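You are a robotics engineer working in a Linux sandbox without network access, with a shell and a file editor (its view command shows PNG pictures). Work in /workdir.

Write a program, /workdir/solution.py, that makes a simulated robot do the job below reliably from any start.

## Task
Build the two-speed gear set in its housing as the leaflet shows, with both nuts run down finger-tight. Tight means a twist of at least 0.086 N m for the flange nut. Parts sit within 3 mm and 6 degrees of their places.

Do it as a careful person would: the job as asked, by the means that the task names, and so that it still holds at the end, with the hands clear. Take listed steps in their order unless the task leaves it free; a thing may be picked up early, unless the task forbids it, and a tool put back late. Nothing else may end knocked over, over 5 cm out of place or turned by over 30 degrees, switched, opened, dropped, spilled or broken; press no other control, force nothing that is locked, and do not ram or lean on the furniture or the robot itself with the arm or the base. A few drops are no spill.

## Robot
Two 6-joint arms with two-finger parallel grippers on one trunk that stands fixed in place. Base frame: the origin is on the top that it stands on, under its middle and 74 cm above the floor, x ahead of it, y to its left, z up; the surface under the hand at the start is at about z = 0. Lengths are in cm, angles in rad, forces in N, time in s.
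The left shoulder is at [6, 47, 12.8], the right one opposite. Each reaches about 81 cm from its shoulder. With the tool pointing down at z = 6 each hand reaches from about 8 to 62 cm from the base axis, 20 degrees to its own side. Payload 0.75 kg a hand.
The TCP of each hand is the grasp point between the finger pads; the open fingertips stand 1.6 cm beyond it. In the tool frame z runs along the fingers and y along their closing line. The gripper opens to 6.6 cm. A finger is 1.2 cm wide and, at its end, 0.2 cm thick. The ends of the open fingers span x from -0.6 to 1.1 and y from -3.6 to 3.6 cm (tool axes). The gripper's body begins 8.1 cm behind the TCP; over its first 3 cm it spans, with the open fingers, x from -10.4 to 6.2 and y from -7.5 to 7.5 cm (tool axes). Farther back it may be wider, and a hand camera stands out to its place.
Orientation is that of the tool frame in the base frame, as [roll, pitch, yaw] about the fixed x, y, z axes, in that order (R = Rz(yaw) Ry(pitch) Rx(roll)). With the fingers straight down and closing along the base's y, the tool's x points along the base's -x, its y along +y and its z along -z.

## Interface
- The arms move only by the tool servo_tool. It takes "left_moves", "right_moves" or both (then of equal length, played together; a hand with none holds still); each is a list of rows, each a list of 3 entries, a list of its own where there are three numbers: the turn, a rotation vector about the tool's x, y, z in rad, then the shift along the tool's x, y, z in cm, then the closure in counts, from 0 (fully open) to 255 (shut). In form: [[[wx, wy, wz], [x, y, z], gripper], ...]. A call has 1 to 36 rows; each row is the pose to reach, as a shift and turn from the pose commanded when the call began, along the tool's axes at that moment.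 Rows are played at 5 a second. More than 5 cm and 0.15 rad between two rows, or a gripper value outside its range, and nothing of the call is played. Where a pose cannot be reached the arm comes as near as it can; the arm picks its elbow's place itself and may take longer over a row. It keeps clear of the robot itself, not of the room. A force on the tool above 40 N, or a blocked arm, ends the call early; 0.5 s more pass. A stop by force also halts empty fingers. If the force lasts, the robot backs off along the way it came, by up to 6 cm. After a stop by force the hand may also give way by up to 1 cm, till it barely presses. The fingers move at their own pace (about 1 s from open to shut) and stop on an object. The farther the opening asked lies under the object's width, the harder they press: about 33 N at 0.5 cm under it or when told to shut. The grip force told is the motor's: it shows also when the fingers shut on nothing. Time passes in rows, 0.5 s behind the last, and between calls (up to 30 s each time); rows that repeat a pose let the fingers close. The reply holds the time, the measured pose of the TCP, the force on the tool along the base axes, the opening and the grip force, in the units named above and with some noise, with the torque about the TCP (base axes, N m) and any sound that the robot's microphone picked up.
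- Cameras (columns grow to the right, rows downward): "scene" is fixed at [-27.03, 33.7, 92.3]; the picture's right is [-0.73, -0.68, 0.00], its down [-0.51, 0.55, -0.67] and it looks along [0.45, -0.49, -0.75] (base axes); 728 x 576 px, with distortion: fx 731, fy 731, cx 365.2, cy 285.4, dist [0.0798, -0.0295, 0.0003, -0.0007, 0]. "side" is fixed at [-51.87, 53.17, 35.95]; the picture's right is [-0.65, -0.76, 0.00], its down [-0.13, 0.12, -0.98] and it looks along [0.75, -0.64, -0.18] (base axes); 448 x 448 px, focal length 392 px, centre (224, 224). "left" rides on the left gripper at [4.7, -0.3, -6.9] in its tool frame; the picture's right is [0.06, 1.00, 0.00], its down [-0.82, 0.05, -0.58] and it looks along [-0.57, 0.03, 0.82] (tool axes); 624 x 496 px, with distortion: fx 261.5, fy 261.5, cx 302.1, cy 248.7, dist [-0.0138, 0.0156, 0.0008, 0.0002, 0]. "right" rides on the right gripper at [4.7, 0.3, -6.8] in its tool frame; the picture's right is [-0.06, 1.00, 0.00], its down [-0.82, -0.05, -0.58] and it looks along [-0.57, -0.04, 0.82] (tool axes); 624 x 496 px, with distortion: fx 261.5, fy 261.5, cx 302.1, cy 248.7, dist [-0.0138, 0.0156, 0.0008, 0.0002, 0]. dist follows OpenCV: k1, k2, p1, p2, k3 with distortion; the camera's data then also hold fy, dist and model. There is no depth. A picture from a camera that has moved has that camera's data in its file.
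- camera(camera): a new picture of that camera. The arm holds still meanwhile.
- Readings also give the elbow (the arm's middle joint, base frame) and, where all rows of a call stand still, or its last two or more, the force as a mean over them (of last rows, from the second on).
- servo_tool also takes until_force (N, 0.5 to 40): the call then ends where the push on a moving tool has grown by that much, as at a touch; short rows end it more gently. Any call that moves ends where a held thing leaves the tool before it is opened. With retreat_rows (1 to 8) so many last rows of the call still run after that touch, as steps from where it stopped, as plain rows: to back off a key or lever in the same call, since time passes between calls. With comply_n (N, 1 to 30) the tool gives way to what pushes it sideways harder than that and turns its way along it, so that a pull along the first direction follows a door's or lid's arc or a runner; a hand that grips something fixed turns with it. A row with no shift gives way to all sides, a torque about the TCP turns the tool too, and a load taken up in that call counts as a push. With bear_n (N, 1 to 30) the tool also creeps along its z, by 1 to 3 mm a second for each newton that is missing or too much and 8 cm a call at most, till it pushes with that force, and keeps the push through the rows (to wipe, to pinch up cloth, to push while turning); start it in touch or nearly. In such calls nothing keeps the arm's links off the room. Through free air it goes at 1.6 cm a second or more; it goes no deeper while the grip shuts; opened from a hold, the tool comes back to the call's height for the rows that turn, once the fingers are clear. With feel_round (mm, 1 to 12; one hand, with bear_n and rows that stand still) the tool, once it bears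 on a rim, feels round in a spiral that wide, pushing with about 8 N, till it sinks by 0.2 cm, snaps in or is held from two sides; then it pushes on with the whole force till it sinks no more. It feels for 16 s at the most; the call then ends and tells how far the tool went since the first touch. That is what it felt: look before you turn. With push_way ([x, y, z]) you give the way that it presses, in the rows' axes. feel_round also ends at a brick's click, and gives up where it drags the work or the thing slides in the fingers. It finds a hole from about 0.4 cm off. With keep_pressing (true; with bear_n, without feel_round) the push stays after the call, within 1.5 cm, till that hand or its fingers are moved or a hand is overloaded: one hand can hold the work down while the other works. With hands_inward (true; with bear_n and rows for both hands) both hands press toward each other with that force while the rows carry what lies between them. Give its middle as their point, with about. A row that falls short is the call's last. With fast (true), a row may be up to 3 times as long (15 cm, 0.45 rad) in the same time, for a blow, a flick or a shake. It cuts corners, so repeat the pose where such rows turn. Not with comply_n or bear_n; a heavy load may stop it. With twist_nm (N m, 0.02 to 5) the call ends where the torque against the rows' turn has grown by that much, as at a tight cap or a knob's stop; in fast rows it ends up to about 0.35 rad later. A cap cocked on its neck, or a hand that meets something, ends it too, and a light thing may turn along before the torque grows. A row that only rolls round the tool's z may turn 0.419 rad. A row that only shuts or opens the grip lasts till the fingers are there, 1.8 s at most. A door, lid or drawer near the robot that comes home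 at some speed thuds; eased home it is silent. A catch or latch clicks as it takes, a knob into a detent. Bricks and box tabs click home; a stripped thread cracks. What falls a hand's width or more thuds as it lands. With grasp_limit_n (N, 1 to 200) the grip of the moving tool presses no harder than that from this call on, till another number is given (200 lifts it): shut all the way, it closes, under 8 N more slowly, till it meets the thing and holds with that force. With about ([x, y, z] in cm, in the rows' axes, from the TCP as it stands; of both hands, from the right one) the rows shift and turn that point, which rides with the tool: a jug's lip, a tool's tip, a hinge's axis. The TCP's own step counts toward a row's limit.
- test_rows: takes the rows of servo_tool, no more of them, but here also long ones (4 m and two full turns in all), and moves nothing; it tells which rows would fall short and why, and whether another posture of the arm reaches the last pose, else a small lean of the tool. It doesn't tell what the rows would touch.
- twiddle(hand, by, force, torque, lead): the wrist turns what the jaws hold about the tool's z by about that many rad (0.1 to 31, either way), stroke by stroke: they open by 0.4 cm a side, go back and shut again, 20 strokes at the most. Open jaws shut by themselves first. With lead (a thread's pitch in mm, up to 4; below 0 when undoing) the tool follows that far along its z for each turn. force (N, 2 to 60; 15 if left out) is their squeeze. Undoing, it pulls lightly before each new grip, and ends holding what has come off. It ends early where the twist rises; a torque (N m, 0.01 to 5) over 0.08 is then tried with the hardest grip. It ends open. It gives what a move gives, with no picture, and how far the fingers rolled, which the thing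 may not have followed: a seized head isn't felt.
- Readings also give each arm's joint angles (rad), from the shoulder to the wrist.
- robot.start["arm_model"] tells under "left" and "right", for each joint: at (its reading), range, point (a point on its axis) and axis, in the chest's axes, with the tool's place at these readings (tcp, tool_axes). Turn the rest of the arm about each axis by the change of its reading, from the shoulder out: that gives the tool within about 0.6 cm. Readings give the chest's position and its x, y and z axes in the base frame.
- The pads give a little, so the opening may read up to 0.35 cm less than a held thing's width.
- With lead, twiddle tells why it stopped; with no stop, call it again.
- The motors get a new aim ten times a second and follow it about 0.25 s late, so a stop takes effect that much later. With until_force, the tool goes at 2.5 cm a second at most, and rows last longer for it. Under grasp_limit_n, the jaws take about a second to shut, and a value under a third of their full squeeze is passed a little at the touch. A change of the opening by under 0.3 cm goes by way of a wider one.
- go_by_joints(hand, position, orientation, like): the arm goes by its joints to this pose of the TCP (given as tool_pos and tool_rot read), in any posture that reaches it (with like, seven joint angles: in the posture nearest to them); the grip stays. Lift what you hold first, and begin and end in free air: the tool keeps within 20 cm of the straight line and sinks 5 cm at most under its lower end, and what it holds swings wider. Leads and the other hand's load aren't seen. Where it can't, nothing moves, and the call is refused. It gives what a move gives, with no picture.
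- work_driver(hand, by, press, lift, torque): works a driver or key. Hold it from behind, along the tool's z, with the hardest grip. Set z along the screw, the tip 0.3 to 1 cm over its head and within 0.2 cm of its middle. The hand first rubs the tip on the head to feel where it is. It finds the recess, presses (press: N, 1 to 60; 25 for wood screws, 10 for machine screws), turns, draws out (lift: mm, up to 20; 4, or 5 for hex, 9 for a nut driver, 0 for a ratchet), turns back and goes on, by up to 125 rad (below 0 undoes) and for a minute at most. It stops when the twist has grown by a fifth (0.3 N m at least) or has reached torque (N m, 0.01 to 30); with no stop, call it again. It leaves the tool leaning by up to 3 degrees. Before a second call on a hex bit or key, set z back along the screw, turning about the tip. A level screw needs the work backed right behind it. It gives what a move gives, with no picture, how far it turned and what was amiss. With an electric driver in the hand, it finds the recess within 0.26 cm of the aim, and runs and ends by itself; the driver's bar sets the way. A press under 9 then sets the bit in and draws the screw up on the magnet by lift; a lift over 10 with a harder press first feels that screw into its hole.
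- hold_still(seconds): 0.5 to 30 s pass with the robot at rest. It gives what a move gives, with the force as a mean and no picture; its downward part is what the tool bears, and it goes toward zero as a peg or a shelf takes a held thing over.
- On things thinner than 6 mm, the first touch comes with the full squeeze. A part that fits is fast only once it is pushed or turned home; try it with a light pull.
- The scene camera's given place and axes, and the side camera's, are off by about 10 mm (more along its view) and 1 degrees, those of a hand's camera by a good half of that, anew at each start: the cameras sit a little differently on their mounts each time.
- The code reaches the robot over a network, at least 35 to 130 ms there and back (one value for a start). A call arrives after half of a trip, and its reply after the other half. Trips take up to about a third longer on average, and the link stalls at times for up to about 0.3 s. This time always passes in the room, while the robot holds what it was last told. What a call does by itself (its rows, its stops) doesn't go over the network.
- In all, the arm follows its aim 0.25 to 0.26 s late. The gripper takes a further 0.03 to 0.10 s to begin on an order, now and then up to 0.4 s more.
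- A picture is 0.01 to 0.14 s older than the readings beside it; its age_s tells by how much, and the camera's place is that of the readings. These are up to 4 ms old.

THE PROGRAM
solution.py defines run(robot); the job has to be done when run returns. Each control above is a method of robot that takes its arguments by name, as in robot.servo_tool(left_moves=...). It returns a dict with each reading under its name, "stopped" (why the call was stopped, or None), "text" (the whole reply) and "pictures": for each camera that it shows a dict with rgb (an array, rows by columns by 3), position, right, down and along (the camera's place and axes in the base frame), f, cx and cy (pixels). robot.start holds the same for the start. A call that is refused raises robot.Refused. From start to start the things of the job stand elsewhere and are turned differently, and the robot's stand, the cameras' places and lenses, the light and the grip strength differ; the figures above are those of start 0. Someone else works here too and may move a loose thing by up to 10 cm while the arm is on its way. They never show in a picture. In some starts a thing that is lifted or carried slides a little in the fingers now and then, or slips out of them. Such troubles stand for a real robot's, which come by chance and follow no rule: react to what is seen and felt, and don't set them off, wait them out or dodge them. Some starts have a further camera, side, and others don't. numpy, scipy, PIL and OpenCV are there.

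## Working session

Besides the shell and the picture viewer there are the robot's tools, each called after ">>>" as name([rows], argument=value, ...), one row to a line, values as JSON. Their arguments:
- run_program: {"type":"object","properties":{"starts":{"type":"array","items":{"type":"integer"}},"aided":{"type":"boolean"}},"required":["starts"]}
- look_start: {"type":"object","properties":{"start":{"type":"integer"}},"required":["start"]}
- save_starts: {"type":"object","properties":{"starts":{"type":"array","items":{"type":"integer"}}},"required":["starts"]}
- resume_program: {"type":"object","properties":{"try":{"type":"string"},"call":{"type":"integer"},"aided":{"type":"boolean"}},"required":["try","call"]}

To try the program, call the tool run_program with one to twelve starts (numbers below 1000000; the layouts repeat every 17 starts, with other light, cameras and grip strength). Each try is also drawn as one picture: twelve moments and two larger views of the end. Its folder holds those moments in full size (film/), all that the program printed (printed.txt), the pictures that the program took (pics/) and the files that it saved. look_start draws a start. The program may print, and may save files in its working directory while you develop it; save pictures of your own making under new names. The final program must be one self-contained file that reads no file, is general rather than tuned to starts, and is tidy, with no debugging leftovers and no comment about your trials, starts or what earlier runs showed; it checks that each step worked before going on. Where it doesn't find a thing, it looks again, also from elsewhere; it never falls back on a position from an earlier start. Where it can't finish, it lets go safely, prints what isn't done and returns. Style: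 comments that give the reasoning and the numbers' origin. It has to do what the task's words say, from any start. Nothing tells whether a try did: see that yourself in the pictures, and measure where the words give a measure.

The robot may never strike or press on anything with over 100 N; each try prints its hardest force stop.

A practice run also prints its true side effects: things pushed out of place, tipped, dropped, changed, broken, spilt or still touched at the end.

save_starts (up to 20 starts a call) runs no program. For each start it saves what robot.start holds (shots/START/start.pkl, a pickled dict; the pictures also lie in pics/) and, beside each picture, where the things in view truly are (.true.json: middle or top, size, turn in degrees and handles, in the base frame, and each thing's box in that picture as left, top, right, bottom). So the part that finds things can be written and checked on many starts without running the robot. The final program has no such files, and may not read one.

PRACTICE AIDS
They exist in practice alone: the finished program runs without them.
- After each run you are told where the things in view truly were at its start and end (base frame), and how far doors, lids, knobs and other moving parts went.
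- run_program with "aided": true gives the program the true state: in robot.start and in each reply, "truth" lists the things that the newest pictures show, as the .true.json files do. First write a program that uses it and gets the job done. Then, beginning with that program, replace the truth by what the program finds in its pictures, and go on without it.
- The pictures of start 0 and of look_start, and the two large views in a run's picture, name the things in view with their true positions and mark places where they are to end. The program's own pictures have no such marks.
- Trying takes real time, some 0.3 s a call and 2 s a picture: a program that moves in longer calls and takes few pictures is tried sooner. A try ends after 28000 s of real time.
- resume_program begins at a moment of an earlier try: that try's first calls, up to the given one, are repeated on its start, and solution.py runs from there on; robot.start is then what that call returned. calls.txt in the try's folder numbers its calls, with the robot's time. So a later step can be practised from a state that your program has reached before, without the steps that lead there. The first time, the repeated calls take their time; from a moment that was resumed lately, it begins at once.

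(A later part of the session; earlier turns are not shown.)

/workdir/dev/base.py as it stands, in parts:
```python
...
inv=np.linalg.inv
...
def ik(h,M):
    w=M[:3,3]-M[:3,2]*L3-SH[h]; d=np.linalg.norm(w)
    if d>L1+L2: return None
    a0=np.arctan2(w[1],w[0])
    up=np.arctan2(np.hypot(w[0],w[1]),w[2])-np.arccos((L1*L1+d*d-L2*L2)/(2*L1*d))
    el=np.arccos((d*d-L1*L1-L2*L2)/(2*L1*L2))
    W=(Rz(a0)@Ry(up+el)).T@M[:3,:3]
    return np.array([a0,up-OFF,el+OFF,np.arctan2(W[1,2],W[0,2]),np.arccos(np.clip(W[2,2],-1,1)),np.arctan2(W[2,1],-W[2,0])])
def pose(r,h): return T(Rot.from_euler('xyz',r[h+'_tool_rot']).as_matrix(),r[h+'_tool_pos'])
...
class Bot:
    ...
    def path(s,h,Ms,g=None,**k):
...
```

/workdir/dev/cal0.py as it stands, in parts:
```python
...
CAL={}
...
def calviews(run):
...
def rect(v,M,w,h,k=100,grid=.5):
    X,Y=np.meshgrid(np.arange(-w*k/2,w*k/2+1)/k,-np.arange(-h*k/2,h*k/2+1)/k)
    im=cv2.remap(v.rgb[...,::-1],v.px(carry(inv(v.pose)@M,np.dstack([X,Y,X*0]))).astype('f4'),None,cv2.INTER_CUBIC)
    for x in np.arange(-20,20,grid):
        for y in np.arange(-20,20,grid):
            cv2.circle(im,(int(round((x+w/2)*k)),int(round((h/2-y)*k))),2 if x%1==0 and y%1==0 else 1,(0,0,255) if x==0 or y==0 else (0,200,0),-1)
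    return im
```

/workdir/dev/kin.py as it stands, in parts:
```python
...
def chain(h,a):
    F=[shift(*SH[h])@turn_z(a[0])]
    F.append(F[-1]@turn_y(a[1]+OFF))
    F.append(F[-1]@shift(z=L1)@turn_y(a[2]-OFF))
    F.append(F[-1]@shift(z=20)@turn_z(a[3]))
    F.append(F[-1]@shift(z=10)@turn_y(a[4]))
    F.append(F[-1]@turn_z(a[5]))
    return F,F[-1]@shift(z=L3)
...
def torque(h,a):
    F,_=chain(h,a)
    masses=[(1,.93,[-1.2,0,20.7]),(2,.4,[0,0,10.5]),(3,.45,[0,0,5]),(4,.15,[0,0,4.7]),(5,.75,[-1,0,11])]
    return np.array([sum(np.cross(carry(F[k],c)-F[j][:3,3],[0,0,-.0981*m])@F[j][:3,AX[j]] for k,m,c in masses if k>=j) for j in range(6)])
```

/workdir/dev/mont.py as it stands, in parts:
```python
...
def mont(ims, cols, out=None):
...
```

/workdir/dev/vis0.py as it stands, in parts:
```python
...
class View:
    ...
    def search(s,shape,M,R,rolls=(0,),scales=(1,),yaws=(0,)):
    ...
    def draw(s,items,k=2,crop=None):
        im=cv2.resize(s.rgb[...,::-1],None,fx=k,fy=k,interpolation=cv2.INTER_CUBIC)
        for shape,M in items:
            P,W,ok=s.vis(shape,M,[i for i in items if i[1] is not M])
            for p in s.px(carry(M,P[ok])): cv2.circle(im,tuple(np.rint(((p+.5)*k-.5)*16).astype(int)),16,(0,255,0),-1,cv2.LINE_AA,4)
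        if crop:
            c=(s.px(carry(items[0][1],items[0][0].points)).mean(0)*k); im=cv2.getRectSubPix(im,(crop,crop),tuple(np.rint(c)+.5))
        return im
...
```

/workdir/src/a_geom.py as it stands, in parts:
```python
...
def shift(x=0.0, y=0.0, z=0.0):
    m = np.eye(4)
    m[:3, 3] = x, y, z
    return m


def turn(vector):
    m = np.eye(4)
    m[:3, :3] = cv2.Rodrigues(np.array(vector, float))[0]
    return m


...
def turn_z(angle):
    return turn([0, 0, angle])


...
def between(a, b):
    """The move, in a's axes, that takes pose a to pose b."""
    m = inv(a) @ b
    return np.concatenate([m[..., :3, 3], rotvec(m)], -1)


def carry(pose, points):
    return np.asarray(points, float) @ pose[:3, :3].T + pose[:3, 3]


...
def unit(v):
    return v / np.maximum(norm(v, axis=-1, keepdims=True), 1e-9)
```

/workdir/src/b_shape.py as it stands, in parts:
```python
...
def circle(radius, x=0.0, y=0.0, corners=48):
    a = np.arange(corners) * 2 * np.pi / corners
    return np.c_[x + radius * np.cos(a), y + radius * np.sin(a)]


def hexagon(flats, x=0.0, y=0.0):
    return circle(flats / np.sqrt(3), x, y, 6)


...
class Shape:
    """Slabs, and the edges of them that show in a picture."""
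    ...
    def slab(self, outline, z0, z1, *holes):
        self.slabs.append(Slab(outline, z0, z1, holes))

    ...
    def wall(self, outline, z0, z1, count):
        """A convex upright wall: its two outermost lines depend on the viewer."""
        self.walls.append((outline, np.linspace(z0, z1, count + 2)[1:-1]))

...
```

>>> run_program(starts=[5], aided=true)

```text
start 5: the program ran to its end; ended at 98 s after 79 calls; force stops 0; side effects: none; picture: runs/008_start5/film.png
truly, at the start (base frame, cm): ball bearing middle [17.1, 8.7, 0.5], turned -171.0 degrees; ball bearing middle [13.1, 26.2, 0.5], turned 141.0 degrees; ball bearing middle [14.1, 16.4, 0.5], turned 95.0 degrees; ball bearing middle [42.3, 7.3, 0.5], turned -108.0 degrees; input shaft middle [41.0, 27.5, 5.0], turned -25.0 degrees; output shaft middle [41.0, 22.5, 5.0], turned -12.0 degrees; small drive gear middle [35.0, 33.7, 0.7], turned 50.0 degrees; large driven gear middle [12.8, -6.6, 0.7], turned 169.0 degrees; large drive gear middle [31.2, -18.7, 0.7], turned -22.0 degrees; small driven gear middle [44.4, -2.9, 0.7], turned -111.0 degrees; spacer sleeve middle [39.0, -0.8, 1.0], turned -157.0 degrees; grooved shift collar middle [29.4, -29.0, 1.0], turned 88.0 degrees; shift fork middle [20.5, -35.1, 1.2], turned 36.0 degrees; shift rail middle [41.0, 17.5, 3.8], turned 92.0 degrees; bearing plate middle [54.6, -24.9, 0.5], turned 121.0 degrees; flange nut middle [44.8, -10.1, 0.5], turned -4.0 degrees
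truly, at the end (base frame, cm): ball bearing middle [17.1, 8.7, 0.5], turned -171.0 degrees; ball bearing middle [13.1, 26.2, 0.5], turned 141.0 degrees; ball bearing middle [14.1, 16.4, 0.5], turned 95.0 degrees; ball bearing middle [42.3, 7.3, 0.5], turned -108.0 degrees; input shaft middle [41.0, 27.5, 5.0], turned -25.0 degrees; output shaft middle [41.0, 22.5, 5.0], turned -12.0 degrees; small drive gear middle [35.0, 33.7, 0.7], turned 50.0 degrees; large driven gear middle [12.8, -6.6, 0.7], turned 169.0 degrees; large drive gear middle [31.2, -18.7, 0.7], turned -22.0 degrees; small driven gear middle [44.4, -2.9, 0.7], turned -111.0 degrees; spacer sleeve middle [39.0, -0.8, 1.0], turned -157.0 degrees; grooved shift collar middle [29.4, -29.0, 1.0], turned 88.0 degrees; shift fork middle [20.5, -35.1, 1.2], turned 36.0 degrees; shift rail middle [41.0, 17.5, 3.8], turned 92.0 degrees; bearing plate middle [54.6, -24.9, 0.5], turned 121.0 degrees; flange nut middle [44.8, -10.1, 0.5], turned -4.0 degrees
no ik [45.248 -1.831 18.838]
```

```bash
cd /workdir; sed -i "s/v.group=run+h/v.group='004_'+run.split('_')[1]+h/; s/; print(g,x,np.median(abs(res(x)),0))//; /if 'start5' in g: print(X)/d" dev/cal0.py; cat > t.py <<'E'
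import sys; sys.path.insert(0,'/workdir/dev')
from cal0 import *; from mont import mont
V=calviews('008_start5')
print([(i,v.s['note'].get('what')) for i,v in enumerate(V)])
def side(v,p,w,h,k):
    d=np.array(p)-v.pose[:3,3]; a=np.arctan2(d[1],d[0])
    return rect(v,shift(*p)@turn_z(a-np.pi/2)@turn([np.pi/2,0,0]),w,h,k)
ims=[side(V[4+3*i],[41,y,5],3,10,100) for i,y in enumerate((27.5,22.5,17.5))]
b=mont([side(V[14],[39,-.8,1],4,4,80),side(V[16],[29.4,-29,1],4,4,80),side(V[17],[44.8,-10.1,1],4,4,80),rect(V[18],shift(44.4,-2.9,1.35)@turn_z(np.radians(-111)),4,4,80),rect(V[6],shift(41,27.5,7)@turn_z(np.radians(-25)),4,4,80)*2,side(V[15],[20.5,-35.1,1],8,8,40)],2)
cv2.imwrite('v/a.png',np.hstack([i[:963] for i in ims]+[b]))
ims=[]
for i,ax,w,h,k,zc in ((21,0,24,24,25,-10),(19,1,24,24,25,-10),(23,0,24,24,25,-10),(24,0,12,12,50,-3),(25,1,12,12,50,-3),(22,1,24,24,25,-10)):
    v=V[i]; X,x=CAL['004_start5left']; a=ik('left',pose(v.s['last'],'left')); Tl=chain('left',a+x[:6]+x[6:12]*torque('left',a))[1]
    ims.append(rect(v,Tl@shift(z=zc)@turn_z(np.pi/2*(1-ax))@turn([-np.pi/2,0,0]),w,h,k,1))
mont([(255*(i/255.)**.6).astype('u1') for i in ims],3,'v/b.png')
E
python3 t.py
```

```text
[(0, None), (1, None), (2, None), (3, None), (4, 'rack'), (5, 'rack'), (6, 'rack'), (7, 'rack'), (8, 'rack'), (9, 'rack'), (10, 'rack'), (11, 'rack'), (12, 'rack'), (13, 'sgear'), (14, 'sleeve'), (15, 'fork'), (16, 'collar'), (17, 'nut'), (18, 'sgear2'), (19, 'grip'), (20, 'grip'), (21, 'grip'), (22, 'grip'), (23, 'grip'), (24, 'grip'), (25, 'grip')]
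```

View /workdir/v/a.png

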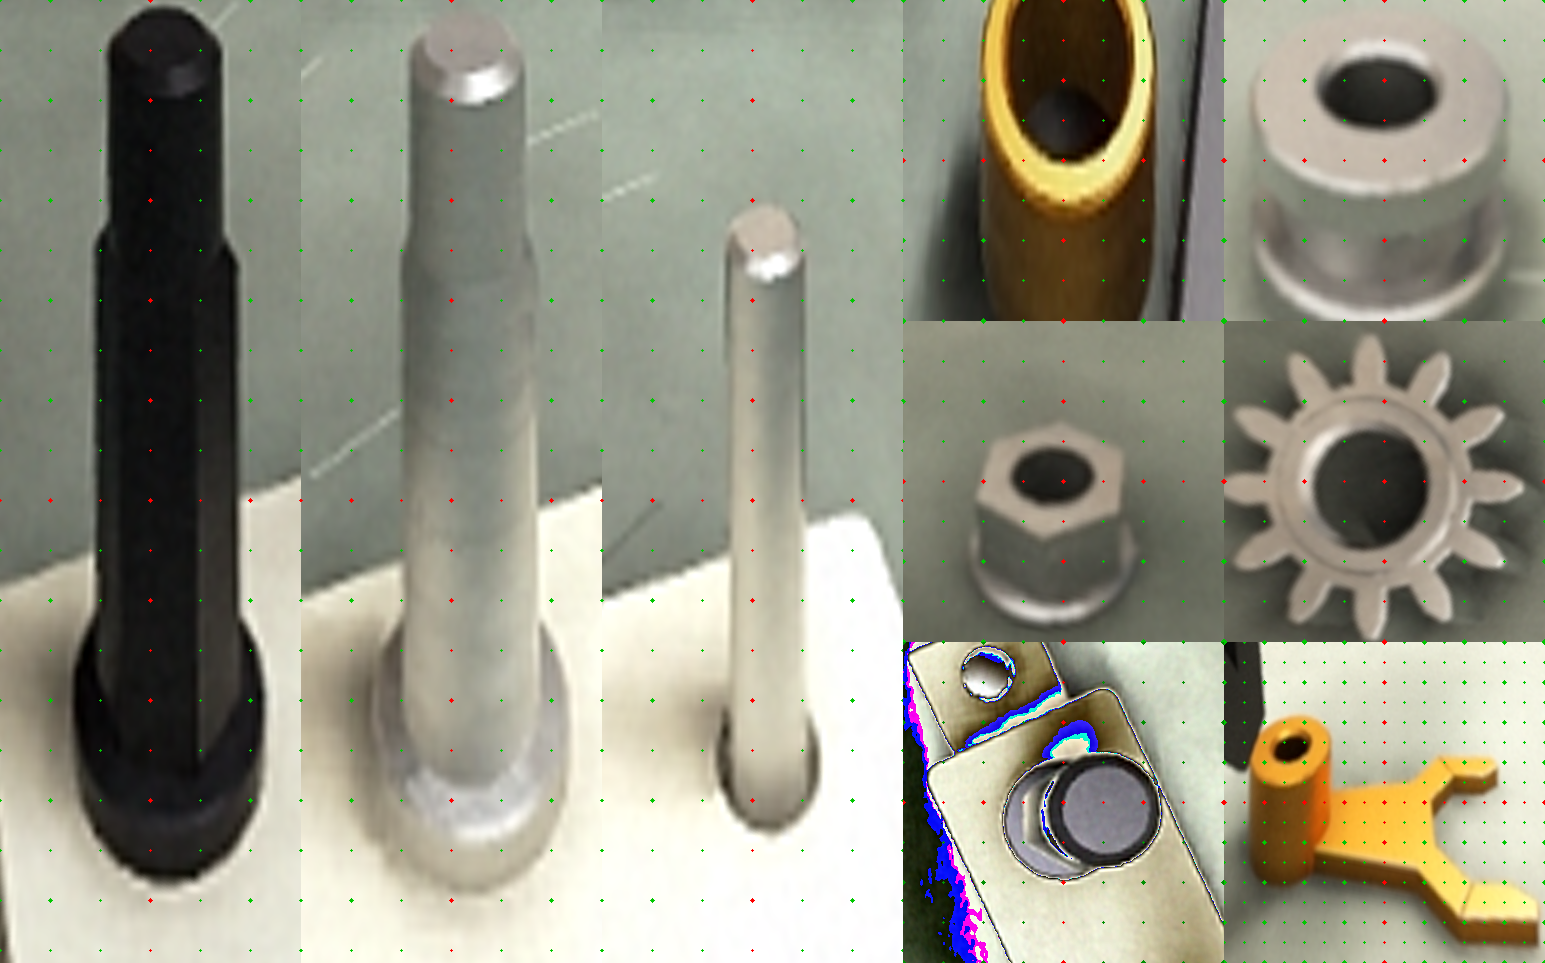

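View /workdir/v/b.png

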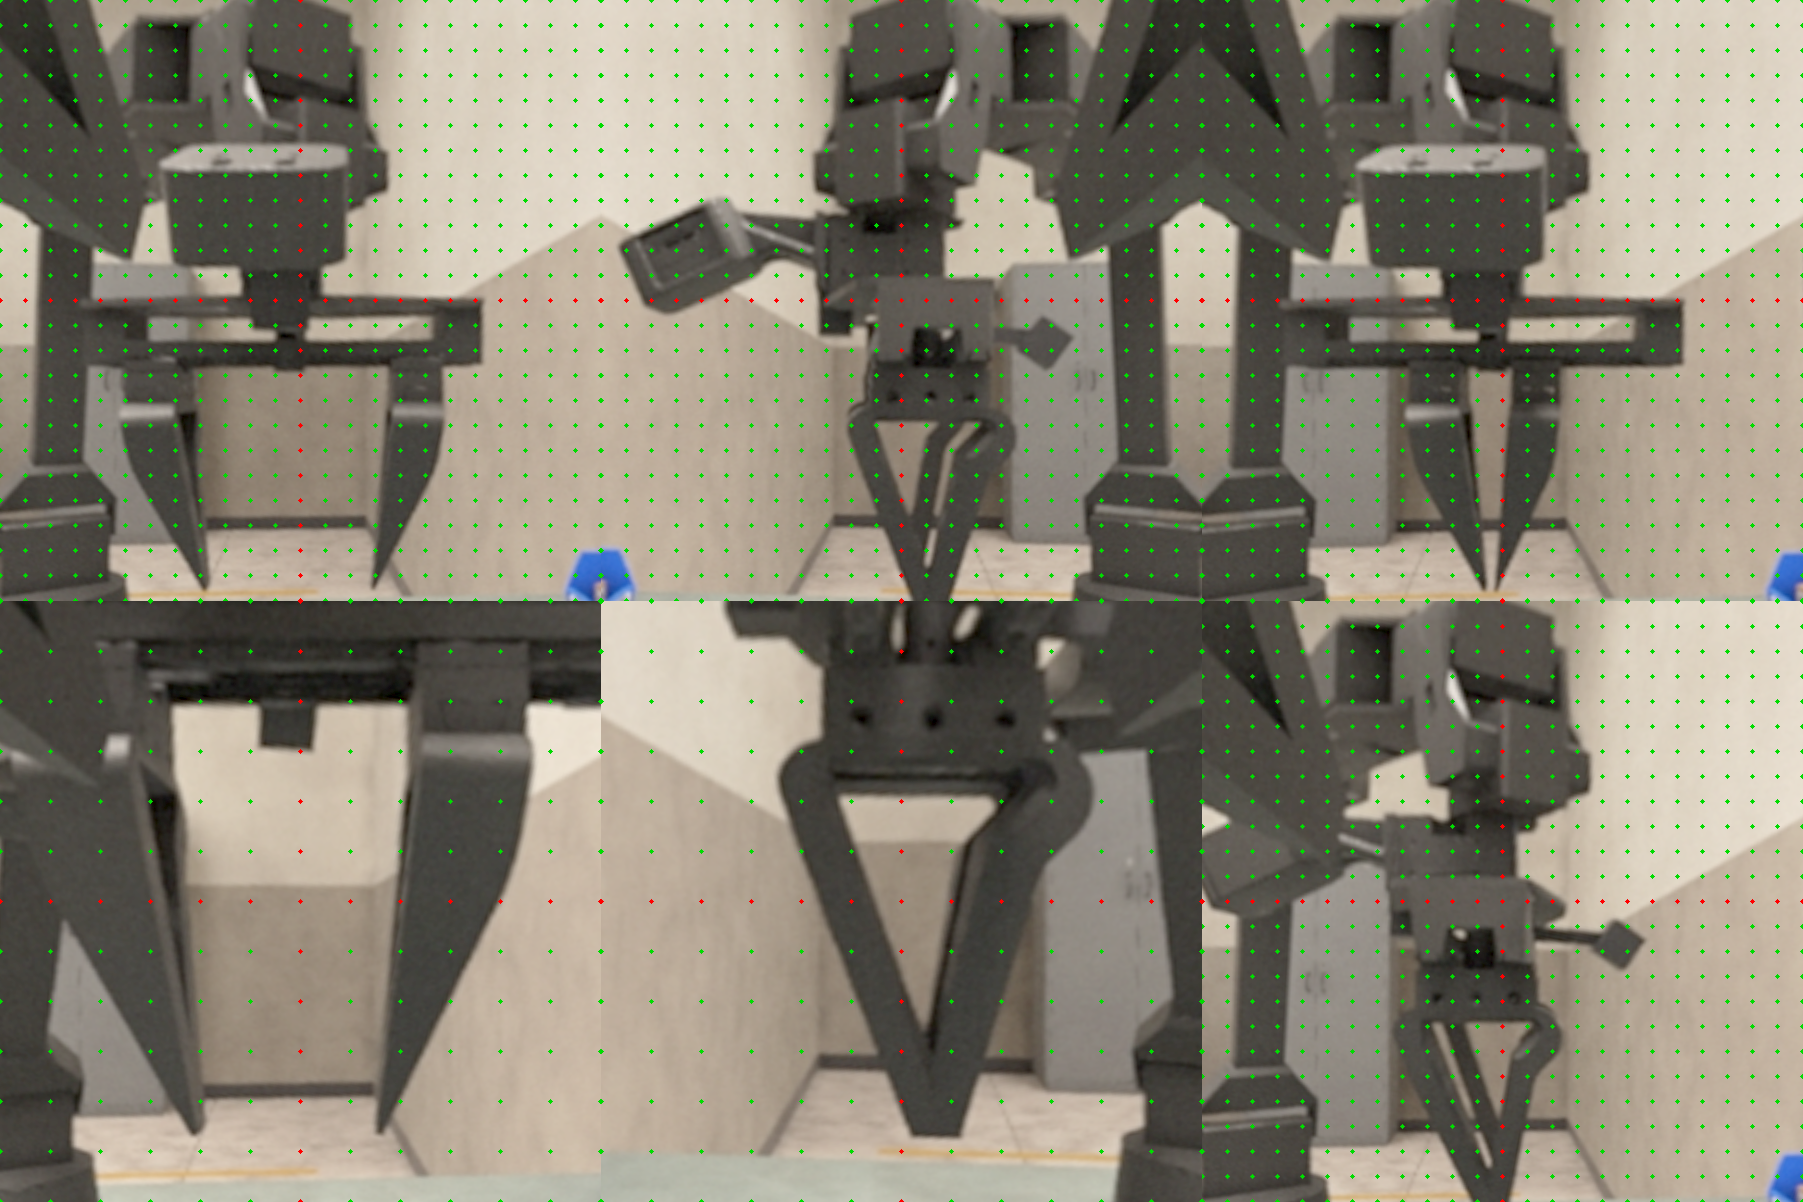

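```bash
cd /workdir; cat > t.py <<'E'
import sys; sys.path.insert(0,'/workdir/dev')
from cal0 import *; from mont import mont; from ba import ba
V=calviews('008_start5')+calviews('004_start5')+calviews('004_start22')
def S(solid):
    s=Shape()
    if not solid: s.slab=lambda *a:None
    return s
def rack(w,l,h,r,el,ew,eh,cr,cz,jr,bz,br,hx,tr,rr,rtr,top,rtop,solid=True):
    s=S(solid); o=box(-w,w,-l,l,r); s.slab(o,0,h); s.rim(o,h,90); s.rim(o,0,60,NEAR)
    o=box(-ew,ew,-el,el); s.slab(o,0,eh); s.rim(o,eh,90)
    for y in (0,5):
        o=circle(cr,0,y); s.slab(o,h,cz); s.rim(o,cz,24); s.rim(o,h,24,NEAR)
        o=circle(br,0,y) if y==0 else carry(shift(0,5)@turn_z(np.radians(5)),np.c_[hexagon(hx),np.zeros(6)])[:,:2]
        s.slab(o,cz,bz); s.wall(o,cz,bz,12); s.rim(o,cz,20,NEAR); s.rim(o,bz,24)
        o=circle(jr,0,y); s.slab(o,bz,top-.12); s.wall(o,bz,top-.12,6); s.rim(circle(tr,0,y),top,16); s.rim(o,top-.12,16)
    o=circle(rr,0,-5); s.slab(o,h,rtop-.1); s.wall(o,h,rtop,12); s.rim(circle(rtr,0,-5),rtop,16); s.rim(o,rtop-.1,12)
    return s
def gear(n):
  def g(tip,root,w0,w1,w2,z,z0,hub,b0,b1,bz,solid=True):
    s=S(solid); t=np.array([[root,-w0],[(root+tip)/2,-w1],[tip,-w2],[tip,w2],[(root+tip)/2,w1],[root,w0]])@[1,1j]
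    o=(np.exp(2j*np.pi*np.arange(n)/n)[:,None]*t).ravel(); o=np.c_[o.real,o.imag]
    s.slab(o,z0,z); s.rim(o,z,n*9); s.rim(circle(b1)[::-1],1.4,24,NEAR);  s.rim(circle(b0)[::-1],bz,24); s.rim(o,z0,n*9,NEAR)
    return s
  return g
def bearing(r,rz,ro,ri,b,bz,solid=True):
    s=S(solid); s.slab(circle(1.6),0,.9,circle(.6)); s.rim(circle(r),rz,40); s.rim(circle(ro),1,40); s.rim(circle(ri),1,30); s.rim(circle(b)[::-1],bz,20); return s
def tube(H):
  def g(r,b,bz,r0,z0,solid=True):
    s=S(solid); s.slab(circle(r),0,H,circle(b+.05)); s.rim(circle(r),H,40); s.rim(circle(b)[::-1],bz,30); s.rim(circle(r0),z0,40,NEAR); return s
  return g
def nut(f,b,r,z,solid=True):
    s=S(solid); o=hexagon(f)[::-1,::-1]; s.slab(o,0,1); s.rim(o,1,36); s.rim(circle(b)[::-1],1,20); s.rim(circle(r),z,36); return s
def fork(bx,r,b,t,y0,y1,x0,x1,x2,x3,y2,y3,solid=True):
    s=S(solid); half=np.array([[bx-.6,y3],[x3,y2],[x1+.3,y1],[x0,y1],[x0,y1-.35],[x0+.45,y0],[x1,y0],[x2,.55]]); o=np.vstack([half,half[::-1]*[1,-1]])
    s.slab(o,0,t); s.rim(o,t,120); s.rim(o,0,120,NEAR); o=circle(r,bx); s.slab(o,0,2.4); s.rim(o,2.4,30); s.rim(o,0,30,NEAR); s.wall(o,0,2.4,8); s.rim(circle(b,bx),2.4,16); return s
ims=[]
def go(fn,par,what,p,a,Rs=(4,3,3,2,2,1.5,1.5),fixed=(),crop=400,k=4):
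    vs=[v for v in V if v.s['note'].get('what') in what]; s=fn(**par); M0=[inv(v.pose)@shift(*p)@turn_z(np.radians(a)) for v in vs]
    sig=[.5,.5,.1,.005,.005,.02]
    Ms=[v.fit(s,v.search(s,M,14),sig,M0=M)[0] for v,M in zip(vs,M0)]
    print(what,len(vs)); par,Ms,q=ba(fn,par,vs,Ms,Rs,fixed,sig,M0,psig=.1)
    print('  dz',np.array([between(a,b)[2] for a,b in zip(M0,Ms)]).round(2))
    ims.append(vs[0].draw([(fn(**par),Ms[0])],k,crop)); return vs,Ms,par
go(rack,dict(w=1.6,l=7.1,h=1.8,r=.3,el=9,ew=1.1,eh=.3,cr=1,cz=2.3,jr=.58,bz=6.9,br=.69,hx=1.38,tr=.45,rr=.4,rtr=.3,top=9.1,rtop=7.2),['rack',(41,22.5)],[41,22.5,0],0,(8,6,4,3,3,2,2,1.5,1.5),k=2)
go(gear(18),dict(tip=2.69,root=2.07,w0=.22,w1=.18,w2=.06,z=1.3,z0=.1,hub=1.1,b0=.72,b1=.82,bz=1.3),[(13,-7)],[12.8,-6.6,0],169)
go(gear(12),dict(tip=1.88,root=1.26,w0=.17,w1=.18,w2=.05,z=1.3,z0=.1,hub=1.1,b0=.72,b1=.82,bz=1.3),['sgear2'],[44.4,-2.9,0],-111,fixed=['z','bz'])
go(bearing,dict(r=1.55,rz=.97,ro=1.38,ri=.92,b=.6,bz=.92),[(13,26)],[13.1,26.2,0],0)
go(tube(2),dict(r=1.58,b=.72,bz=1.9,r0=1.6,z0=0.05),[(29,-29),'collar'],[29.4,-29,0],0)
go(tube(2),dict(r=1.08,b=.82,bz=1.9,r0=1.1,z0=0.05),['sleeve'],[39,-.8,0],0)
go(nut,dict(f=1.75,b=.52,r=1.05,z=.05),['nut',(45,-10)],[44.8,-10.1,0],-4)
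go(fork,dict(bx=2.33,r=.95,b=.45,t=.5,y0=1.27,y1=1.85,x0=-3.3,x1=-2,x2=-1.28,x3=-.85,y2=1.03,y3=.7),['fork',(20,-35)],[20.5,-35.1,0],36,k=3)
mont(ims,4,'v/a.png')
E
python3 t.py
```

```text
['rack', (41, 22.5)] 15
med 0.22 bias [-0.082  0.052] q [0.631 0.676 0.736 0.844]
w=1.801,l=6.808,h=1.768,r=0.298,el=9.025,ew=1.199,eh=0.318,cr=0.973,cz=1.811,jr=0.587,bz=6.875,br=0.684,hx=1.298,tr=0.585,rr=0.393,rtr=0.301,top=9.057,rtop=7.238
  dz [0.28 0.23 0.25 0.28 0.27 0.24 0.26 0.29 0.25 0.25 0.26 0.28 0.18 0.23 0.26]
[(13, -7)] 6
med 0.182 bias [-0.232 -0.174] q [0.841 0.844 0.872 0.921]
tip=2.779,root=2.152,w0=0.214,w1=0.192,w2=0.077,z=1.256,z0=0.059,hub=1.100,b0=0.739,b1=0.830,bz=1.248
  dz [-0.   -0.04  0.    0.01  0.03  0.02]
['sgear2'] 1
med 0.183 bias [-0.496] q [0.765 0.765 0.765 0.765]
tip=1.903,root=1.281,w0=0.180,w1=0.187,w2=0.077,z=1.300,z0=0.110,hub=1.100,b0=0.749,b1=0.836,bz=1.300
  dz [0.]
[(13, 26)] 6
med 0.102 bias [-0.153  0.056] q [0.846 0.88  0.919 0.969]
r=1.530,rz=1.008,ro=1.362,ri=0.921,b=0.625,bz=0.839
  dz [ 0.07  0.04  0.04 -0.04 -0.03 -0.04]
[(29, -29), 'collar'] 7
med 0.178 bias [0.314 0.327] q [0.786 0.798 0.843 0.929]
r=1.591,b=0.710,bz=1.910,r0=1.463,z0=0.032
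  dz [ 0.04  0.04 -0.08  0.03  0.01 -0.08  0.04]
['sleeve'] 1
med 0.169 bias [0.019] q [0.944 0.944 0.944 0.944]
r=1.076,b=0.855,bz=2.020,r0=1.117,z0=-0.000
  dz [0.01]
['nut', (45, -10)] 7
med 0.126 bias [ 0.003 -0.098] q [0.767 0.771 0.87  0.949]
f=1.744,b=0.528,r=1.031,z=0.055
  dz [-0.09 -0.05 -0.   -0.01  0.03  0.07  0.06]
['fork', (20, -35)] 7
med 0.218 bias [ 0.004 -0.051] q [0.761 0.791 0.838 0.885]
bx=2.269,r=0.992,b=0.427,t=0.582,y0=1.277,y1=1.849,x0=-3.279,x1=-2.012,x2=-1.272,x3=-0.803,y2=1.024,y3=0.683
  dz [-0.09 -0.1  -0.15 -0.13 -0.16 -0.13 -0.11]
```

View /workdir/v/a.png

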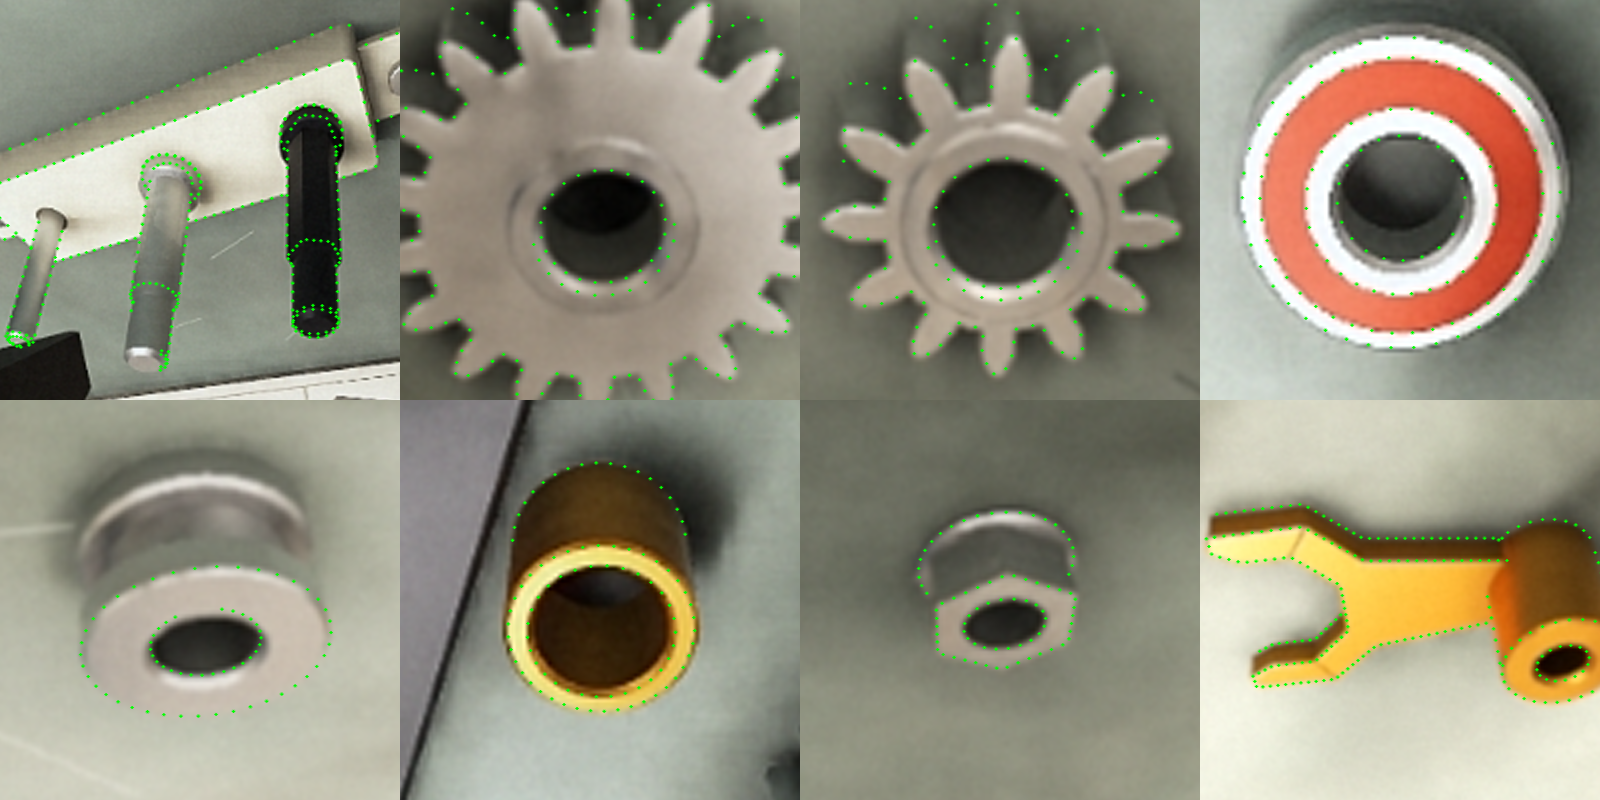

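```bash
cd /workdir; cat > t.py <<'E'
import sys; sys.path.insert(0,'/workdir/dev')
from cal0 import *; from mont import mont; from ba import ba
V=calviews('004_start5')+calviews('004_start22')
def line(s,a,b,n):
    a,b=np.array(a,float),np.array(b,float)
    s.points=np.vstack([s.points,np.linspace(a,b,n+2)[1:-1]]); s.ways=np.vstack([s.ways,np.tile(unit(b-a),(n,1))]); s.sides=np.r_[s.sides,np.zeros(n)]
def fing(w,xa,xb,zt,ka,da,t,kb,db,solid=True):
    s=Shape(); s.hides=lambda P,e:np.zeros(len(P),bool)
    for g in (-1,1):
        m=np.array([1,g,1])
        line(s,m*[xa,w/2,zt],m*[xb,w/2,zt],10)
        line(s,m*[xa,w/2,zt],m*[xa-3*ka,w/2+3*da,zt-3],20)
        line(s,m*[xb,w/2+t,zt],m*[xb+2*kb,w/2+t+2*db,zt-2],20)
    return s
par=dict(w=6.6,xa=-.3,xb=.75,zt=1.6,ka=.38,da=.09,t=.15,kb=.3,db=.48)
vs=[v for v in V if v.s['note'].get('what') in ('fingers',(13,26),(13,-7),(29,-29)) and v.s['last'][v.s['cam']+'_grip_width']>6.5]
for v in vs: v.free[:]=1
M0=[inv(v.X) for v in vs]; s=fing(**par); sig=[.2,.2,.3,.002,.002,.01]
Ms=[v.fit(s,v.search(s,M,30,scales=(.92,.96,1,1.04,1.08)),sig,M0=M)[0] for v,M in zip(vs,M0)]
par,Ms,q=ba(fing,par,vs,Ms,(8,6,4,3,2,2,1.5,1.5),['w','zt'],sig,M0,psig=.1)
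for v,a,b in zip(vs,M0,Ms): print(v.group,between(a,b),inv(b)[:3,3])
ims=[vs[0].draw([(fing(**par),Ms[0])],3,800)[200:600]]
MM={v.group:M for v,M in zip(vs,Ms)}
for k,w in enumerate((5,3.5,1.9,.6)):
    vs=[v for v in V if v.s['note'].get('what')=='fingers' and abs(v.s['last'][v.s['cam']+'_grip_width']-w)<.2]
    for v in vs: v.free[:]=1
    Ms=[MM[v.group] for v in vs]
    p,Ms,q=ba(fing,dict(par,w=w),vs,Ms,(3,2,1.5),[k for k in par if k!='w'],[1e-4]*6,Ms)
    if k: ims.append(vs[k].draw([(fing(**p),Ms[k])],3,800)[200:600])
mont(ims,2,'v/a.png')
pickle.dump(MM,open('dev/fing.pkl','wb'))
E
python3 t.py
```

```text
med 0.052 bias [ 0.056 -0.238 -0.136 -0.529] q [0.84  0.952 1.    1.   ]
w=6.600,xa=-0.174,xb=0.761,zt=1.600,ka=0.354,da=0.097,t=0.411,kb=0.209,db=0.408
004_start5left [ 0.02  -0.027  0.127  0.001  0.     0.003] [ 4.493  0.014 -6.027]
004_start5left [ 0.02  -0.027  0.127  0.001  0.     0.003] [ 4.493  0.014 -6.027]
004_start5left [ 0.02  -0.027  0.13   0.001  0.     0.003] [ 4.493  0.016 -6.03 ]
004_start5left [ 0.02  -0.027  0.131  0.001  0.     0.003] [ 4.494  0.016 -6.03 ]
004_start5right [-0.019 -0.002  0.111 -0.    -0.     0.002] [ 5.14   0.37  -7.424]
004_start5right [-0.019 -0.001  0.11  -0.    -0.     0.002] [ 5.14   0.367 -7.423]
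004_start5right [-0.019  0.     0.108 -0.    -0.     0.003] [ 5.14   0.364 -7.421]
004_start5right [-0.019 -0.002  0.112 -0.    -0.     0.002] [ 5.141  0.37  -7.425]
004_start5right [-0.021 -0.002  0.112 -0.001 -0.     0.002] [ 5.143  0.37  -7.424]
004_start5right [-0.019  0.     0.107 -0.    -0.     0.002] [ 5.14   0.364 -7.42 ]
004_start5right [-0.018 -0.003  0.103 -0.    -0.     0.002] [ 5.139  0.371 -7.417]
004_start22left [ 0.04  -0.04   0.174 -0.     0.     0.003] [ 4.443 -0.951 -7.451]
004_start22left [ 0.041 -0.04   0.173 -0.     0.     0.003] [ 4.442 -0.951 -7.451]
004_start22left [ 0.041 -0.041  0.184 -0.    -0.     0.003] [ 4.44  -0.949 -7.463]
004_start22left [ 0.041 -0.041  0.181 -0.     0.     0.003] [ 4.442 -0.949 -7.459]
004_start22right [-0.017  0.011  0.152 -0.001  0.    -0.002] [ 4.643  0.139 -6.572]
004_start22right [-0.017  0.012  0.153 -0.001  0.    -0.002] [ 4.642  0.138 -6.573]
004_start22right [-0.016  0.013  0.15  -0.001  0.    -0.002] [ 4.642  0.135 -6.57 ]
004_start22right [-0.017  0.012  0.152 -0.001  0.    -0.002] [ 4.642  0.138 -6.572]
004_start22right [-0.017  0.012  0.151 -0.001  0.    -0.002] [ 4.642  0.136 -6.571]
004_start22right [-0.016  0.013  0.148 -0.001  0.    -0.002] [ 4.642  0.134 -6.568]
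004_start22right [-0.016  0.011  0.148 -0.001  0.    -0.002] [ 4.642  0.14  -6.568]
med 0.066 bias [-0.169 -0.46  -0.373 -0.715] q [1. 1. 1. 1.]
w=4.983,xa=-0.174,xb=0.761,zt=1.600,ka=0.354,da=0.097,t=0.411,kb=0.209,db=0.408
med 0.081 bias [-0.457 -0.713 -0.63  -0.906] q [1. 1. 1. 1.]
w=3.465,xa=-0.174,xb=0.761,zt=1.600,ka=0.354,da=0.097,t=0.411,kb=0.209,db=0.408
med 0.121 bias [-0.796 -1.038 -0.976 -1.166] q [1. 1. 1. 1.]
w=1.845,xa=-0.174,xb=0.761,zt=1.600,ka=0.354,da=0.097,t=0.411,kb=0.209,db=0.408
med 0.149 bias [-1.161 -1.345 -1.27  -1.449] q [1. 1. 1. 1.]
w=0.525,xa=-0.174,xb=0.761,zt=1.600,ka=0.354,da=0.097,t=0.411,kb=0.209,db=0.408
```

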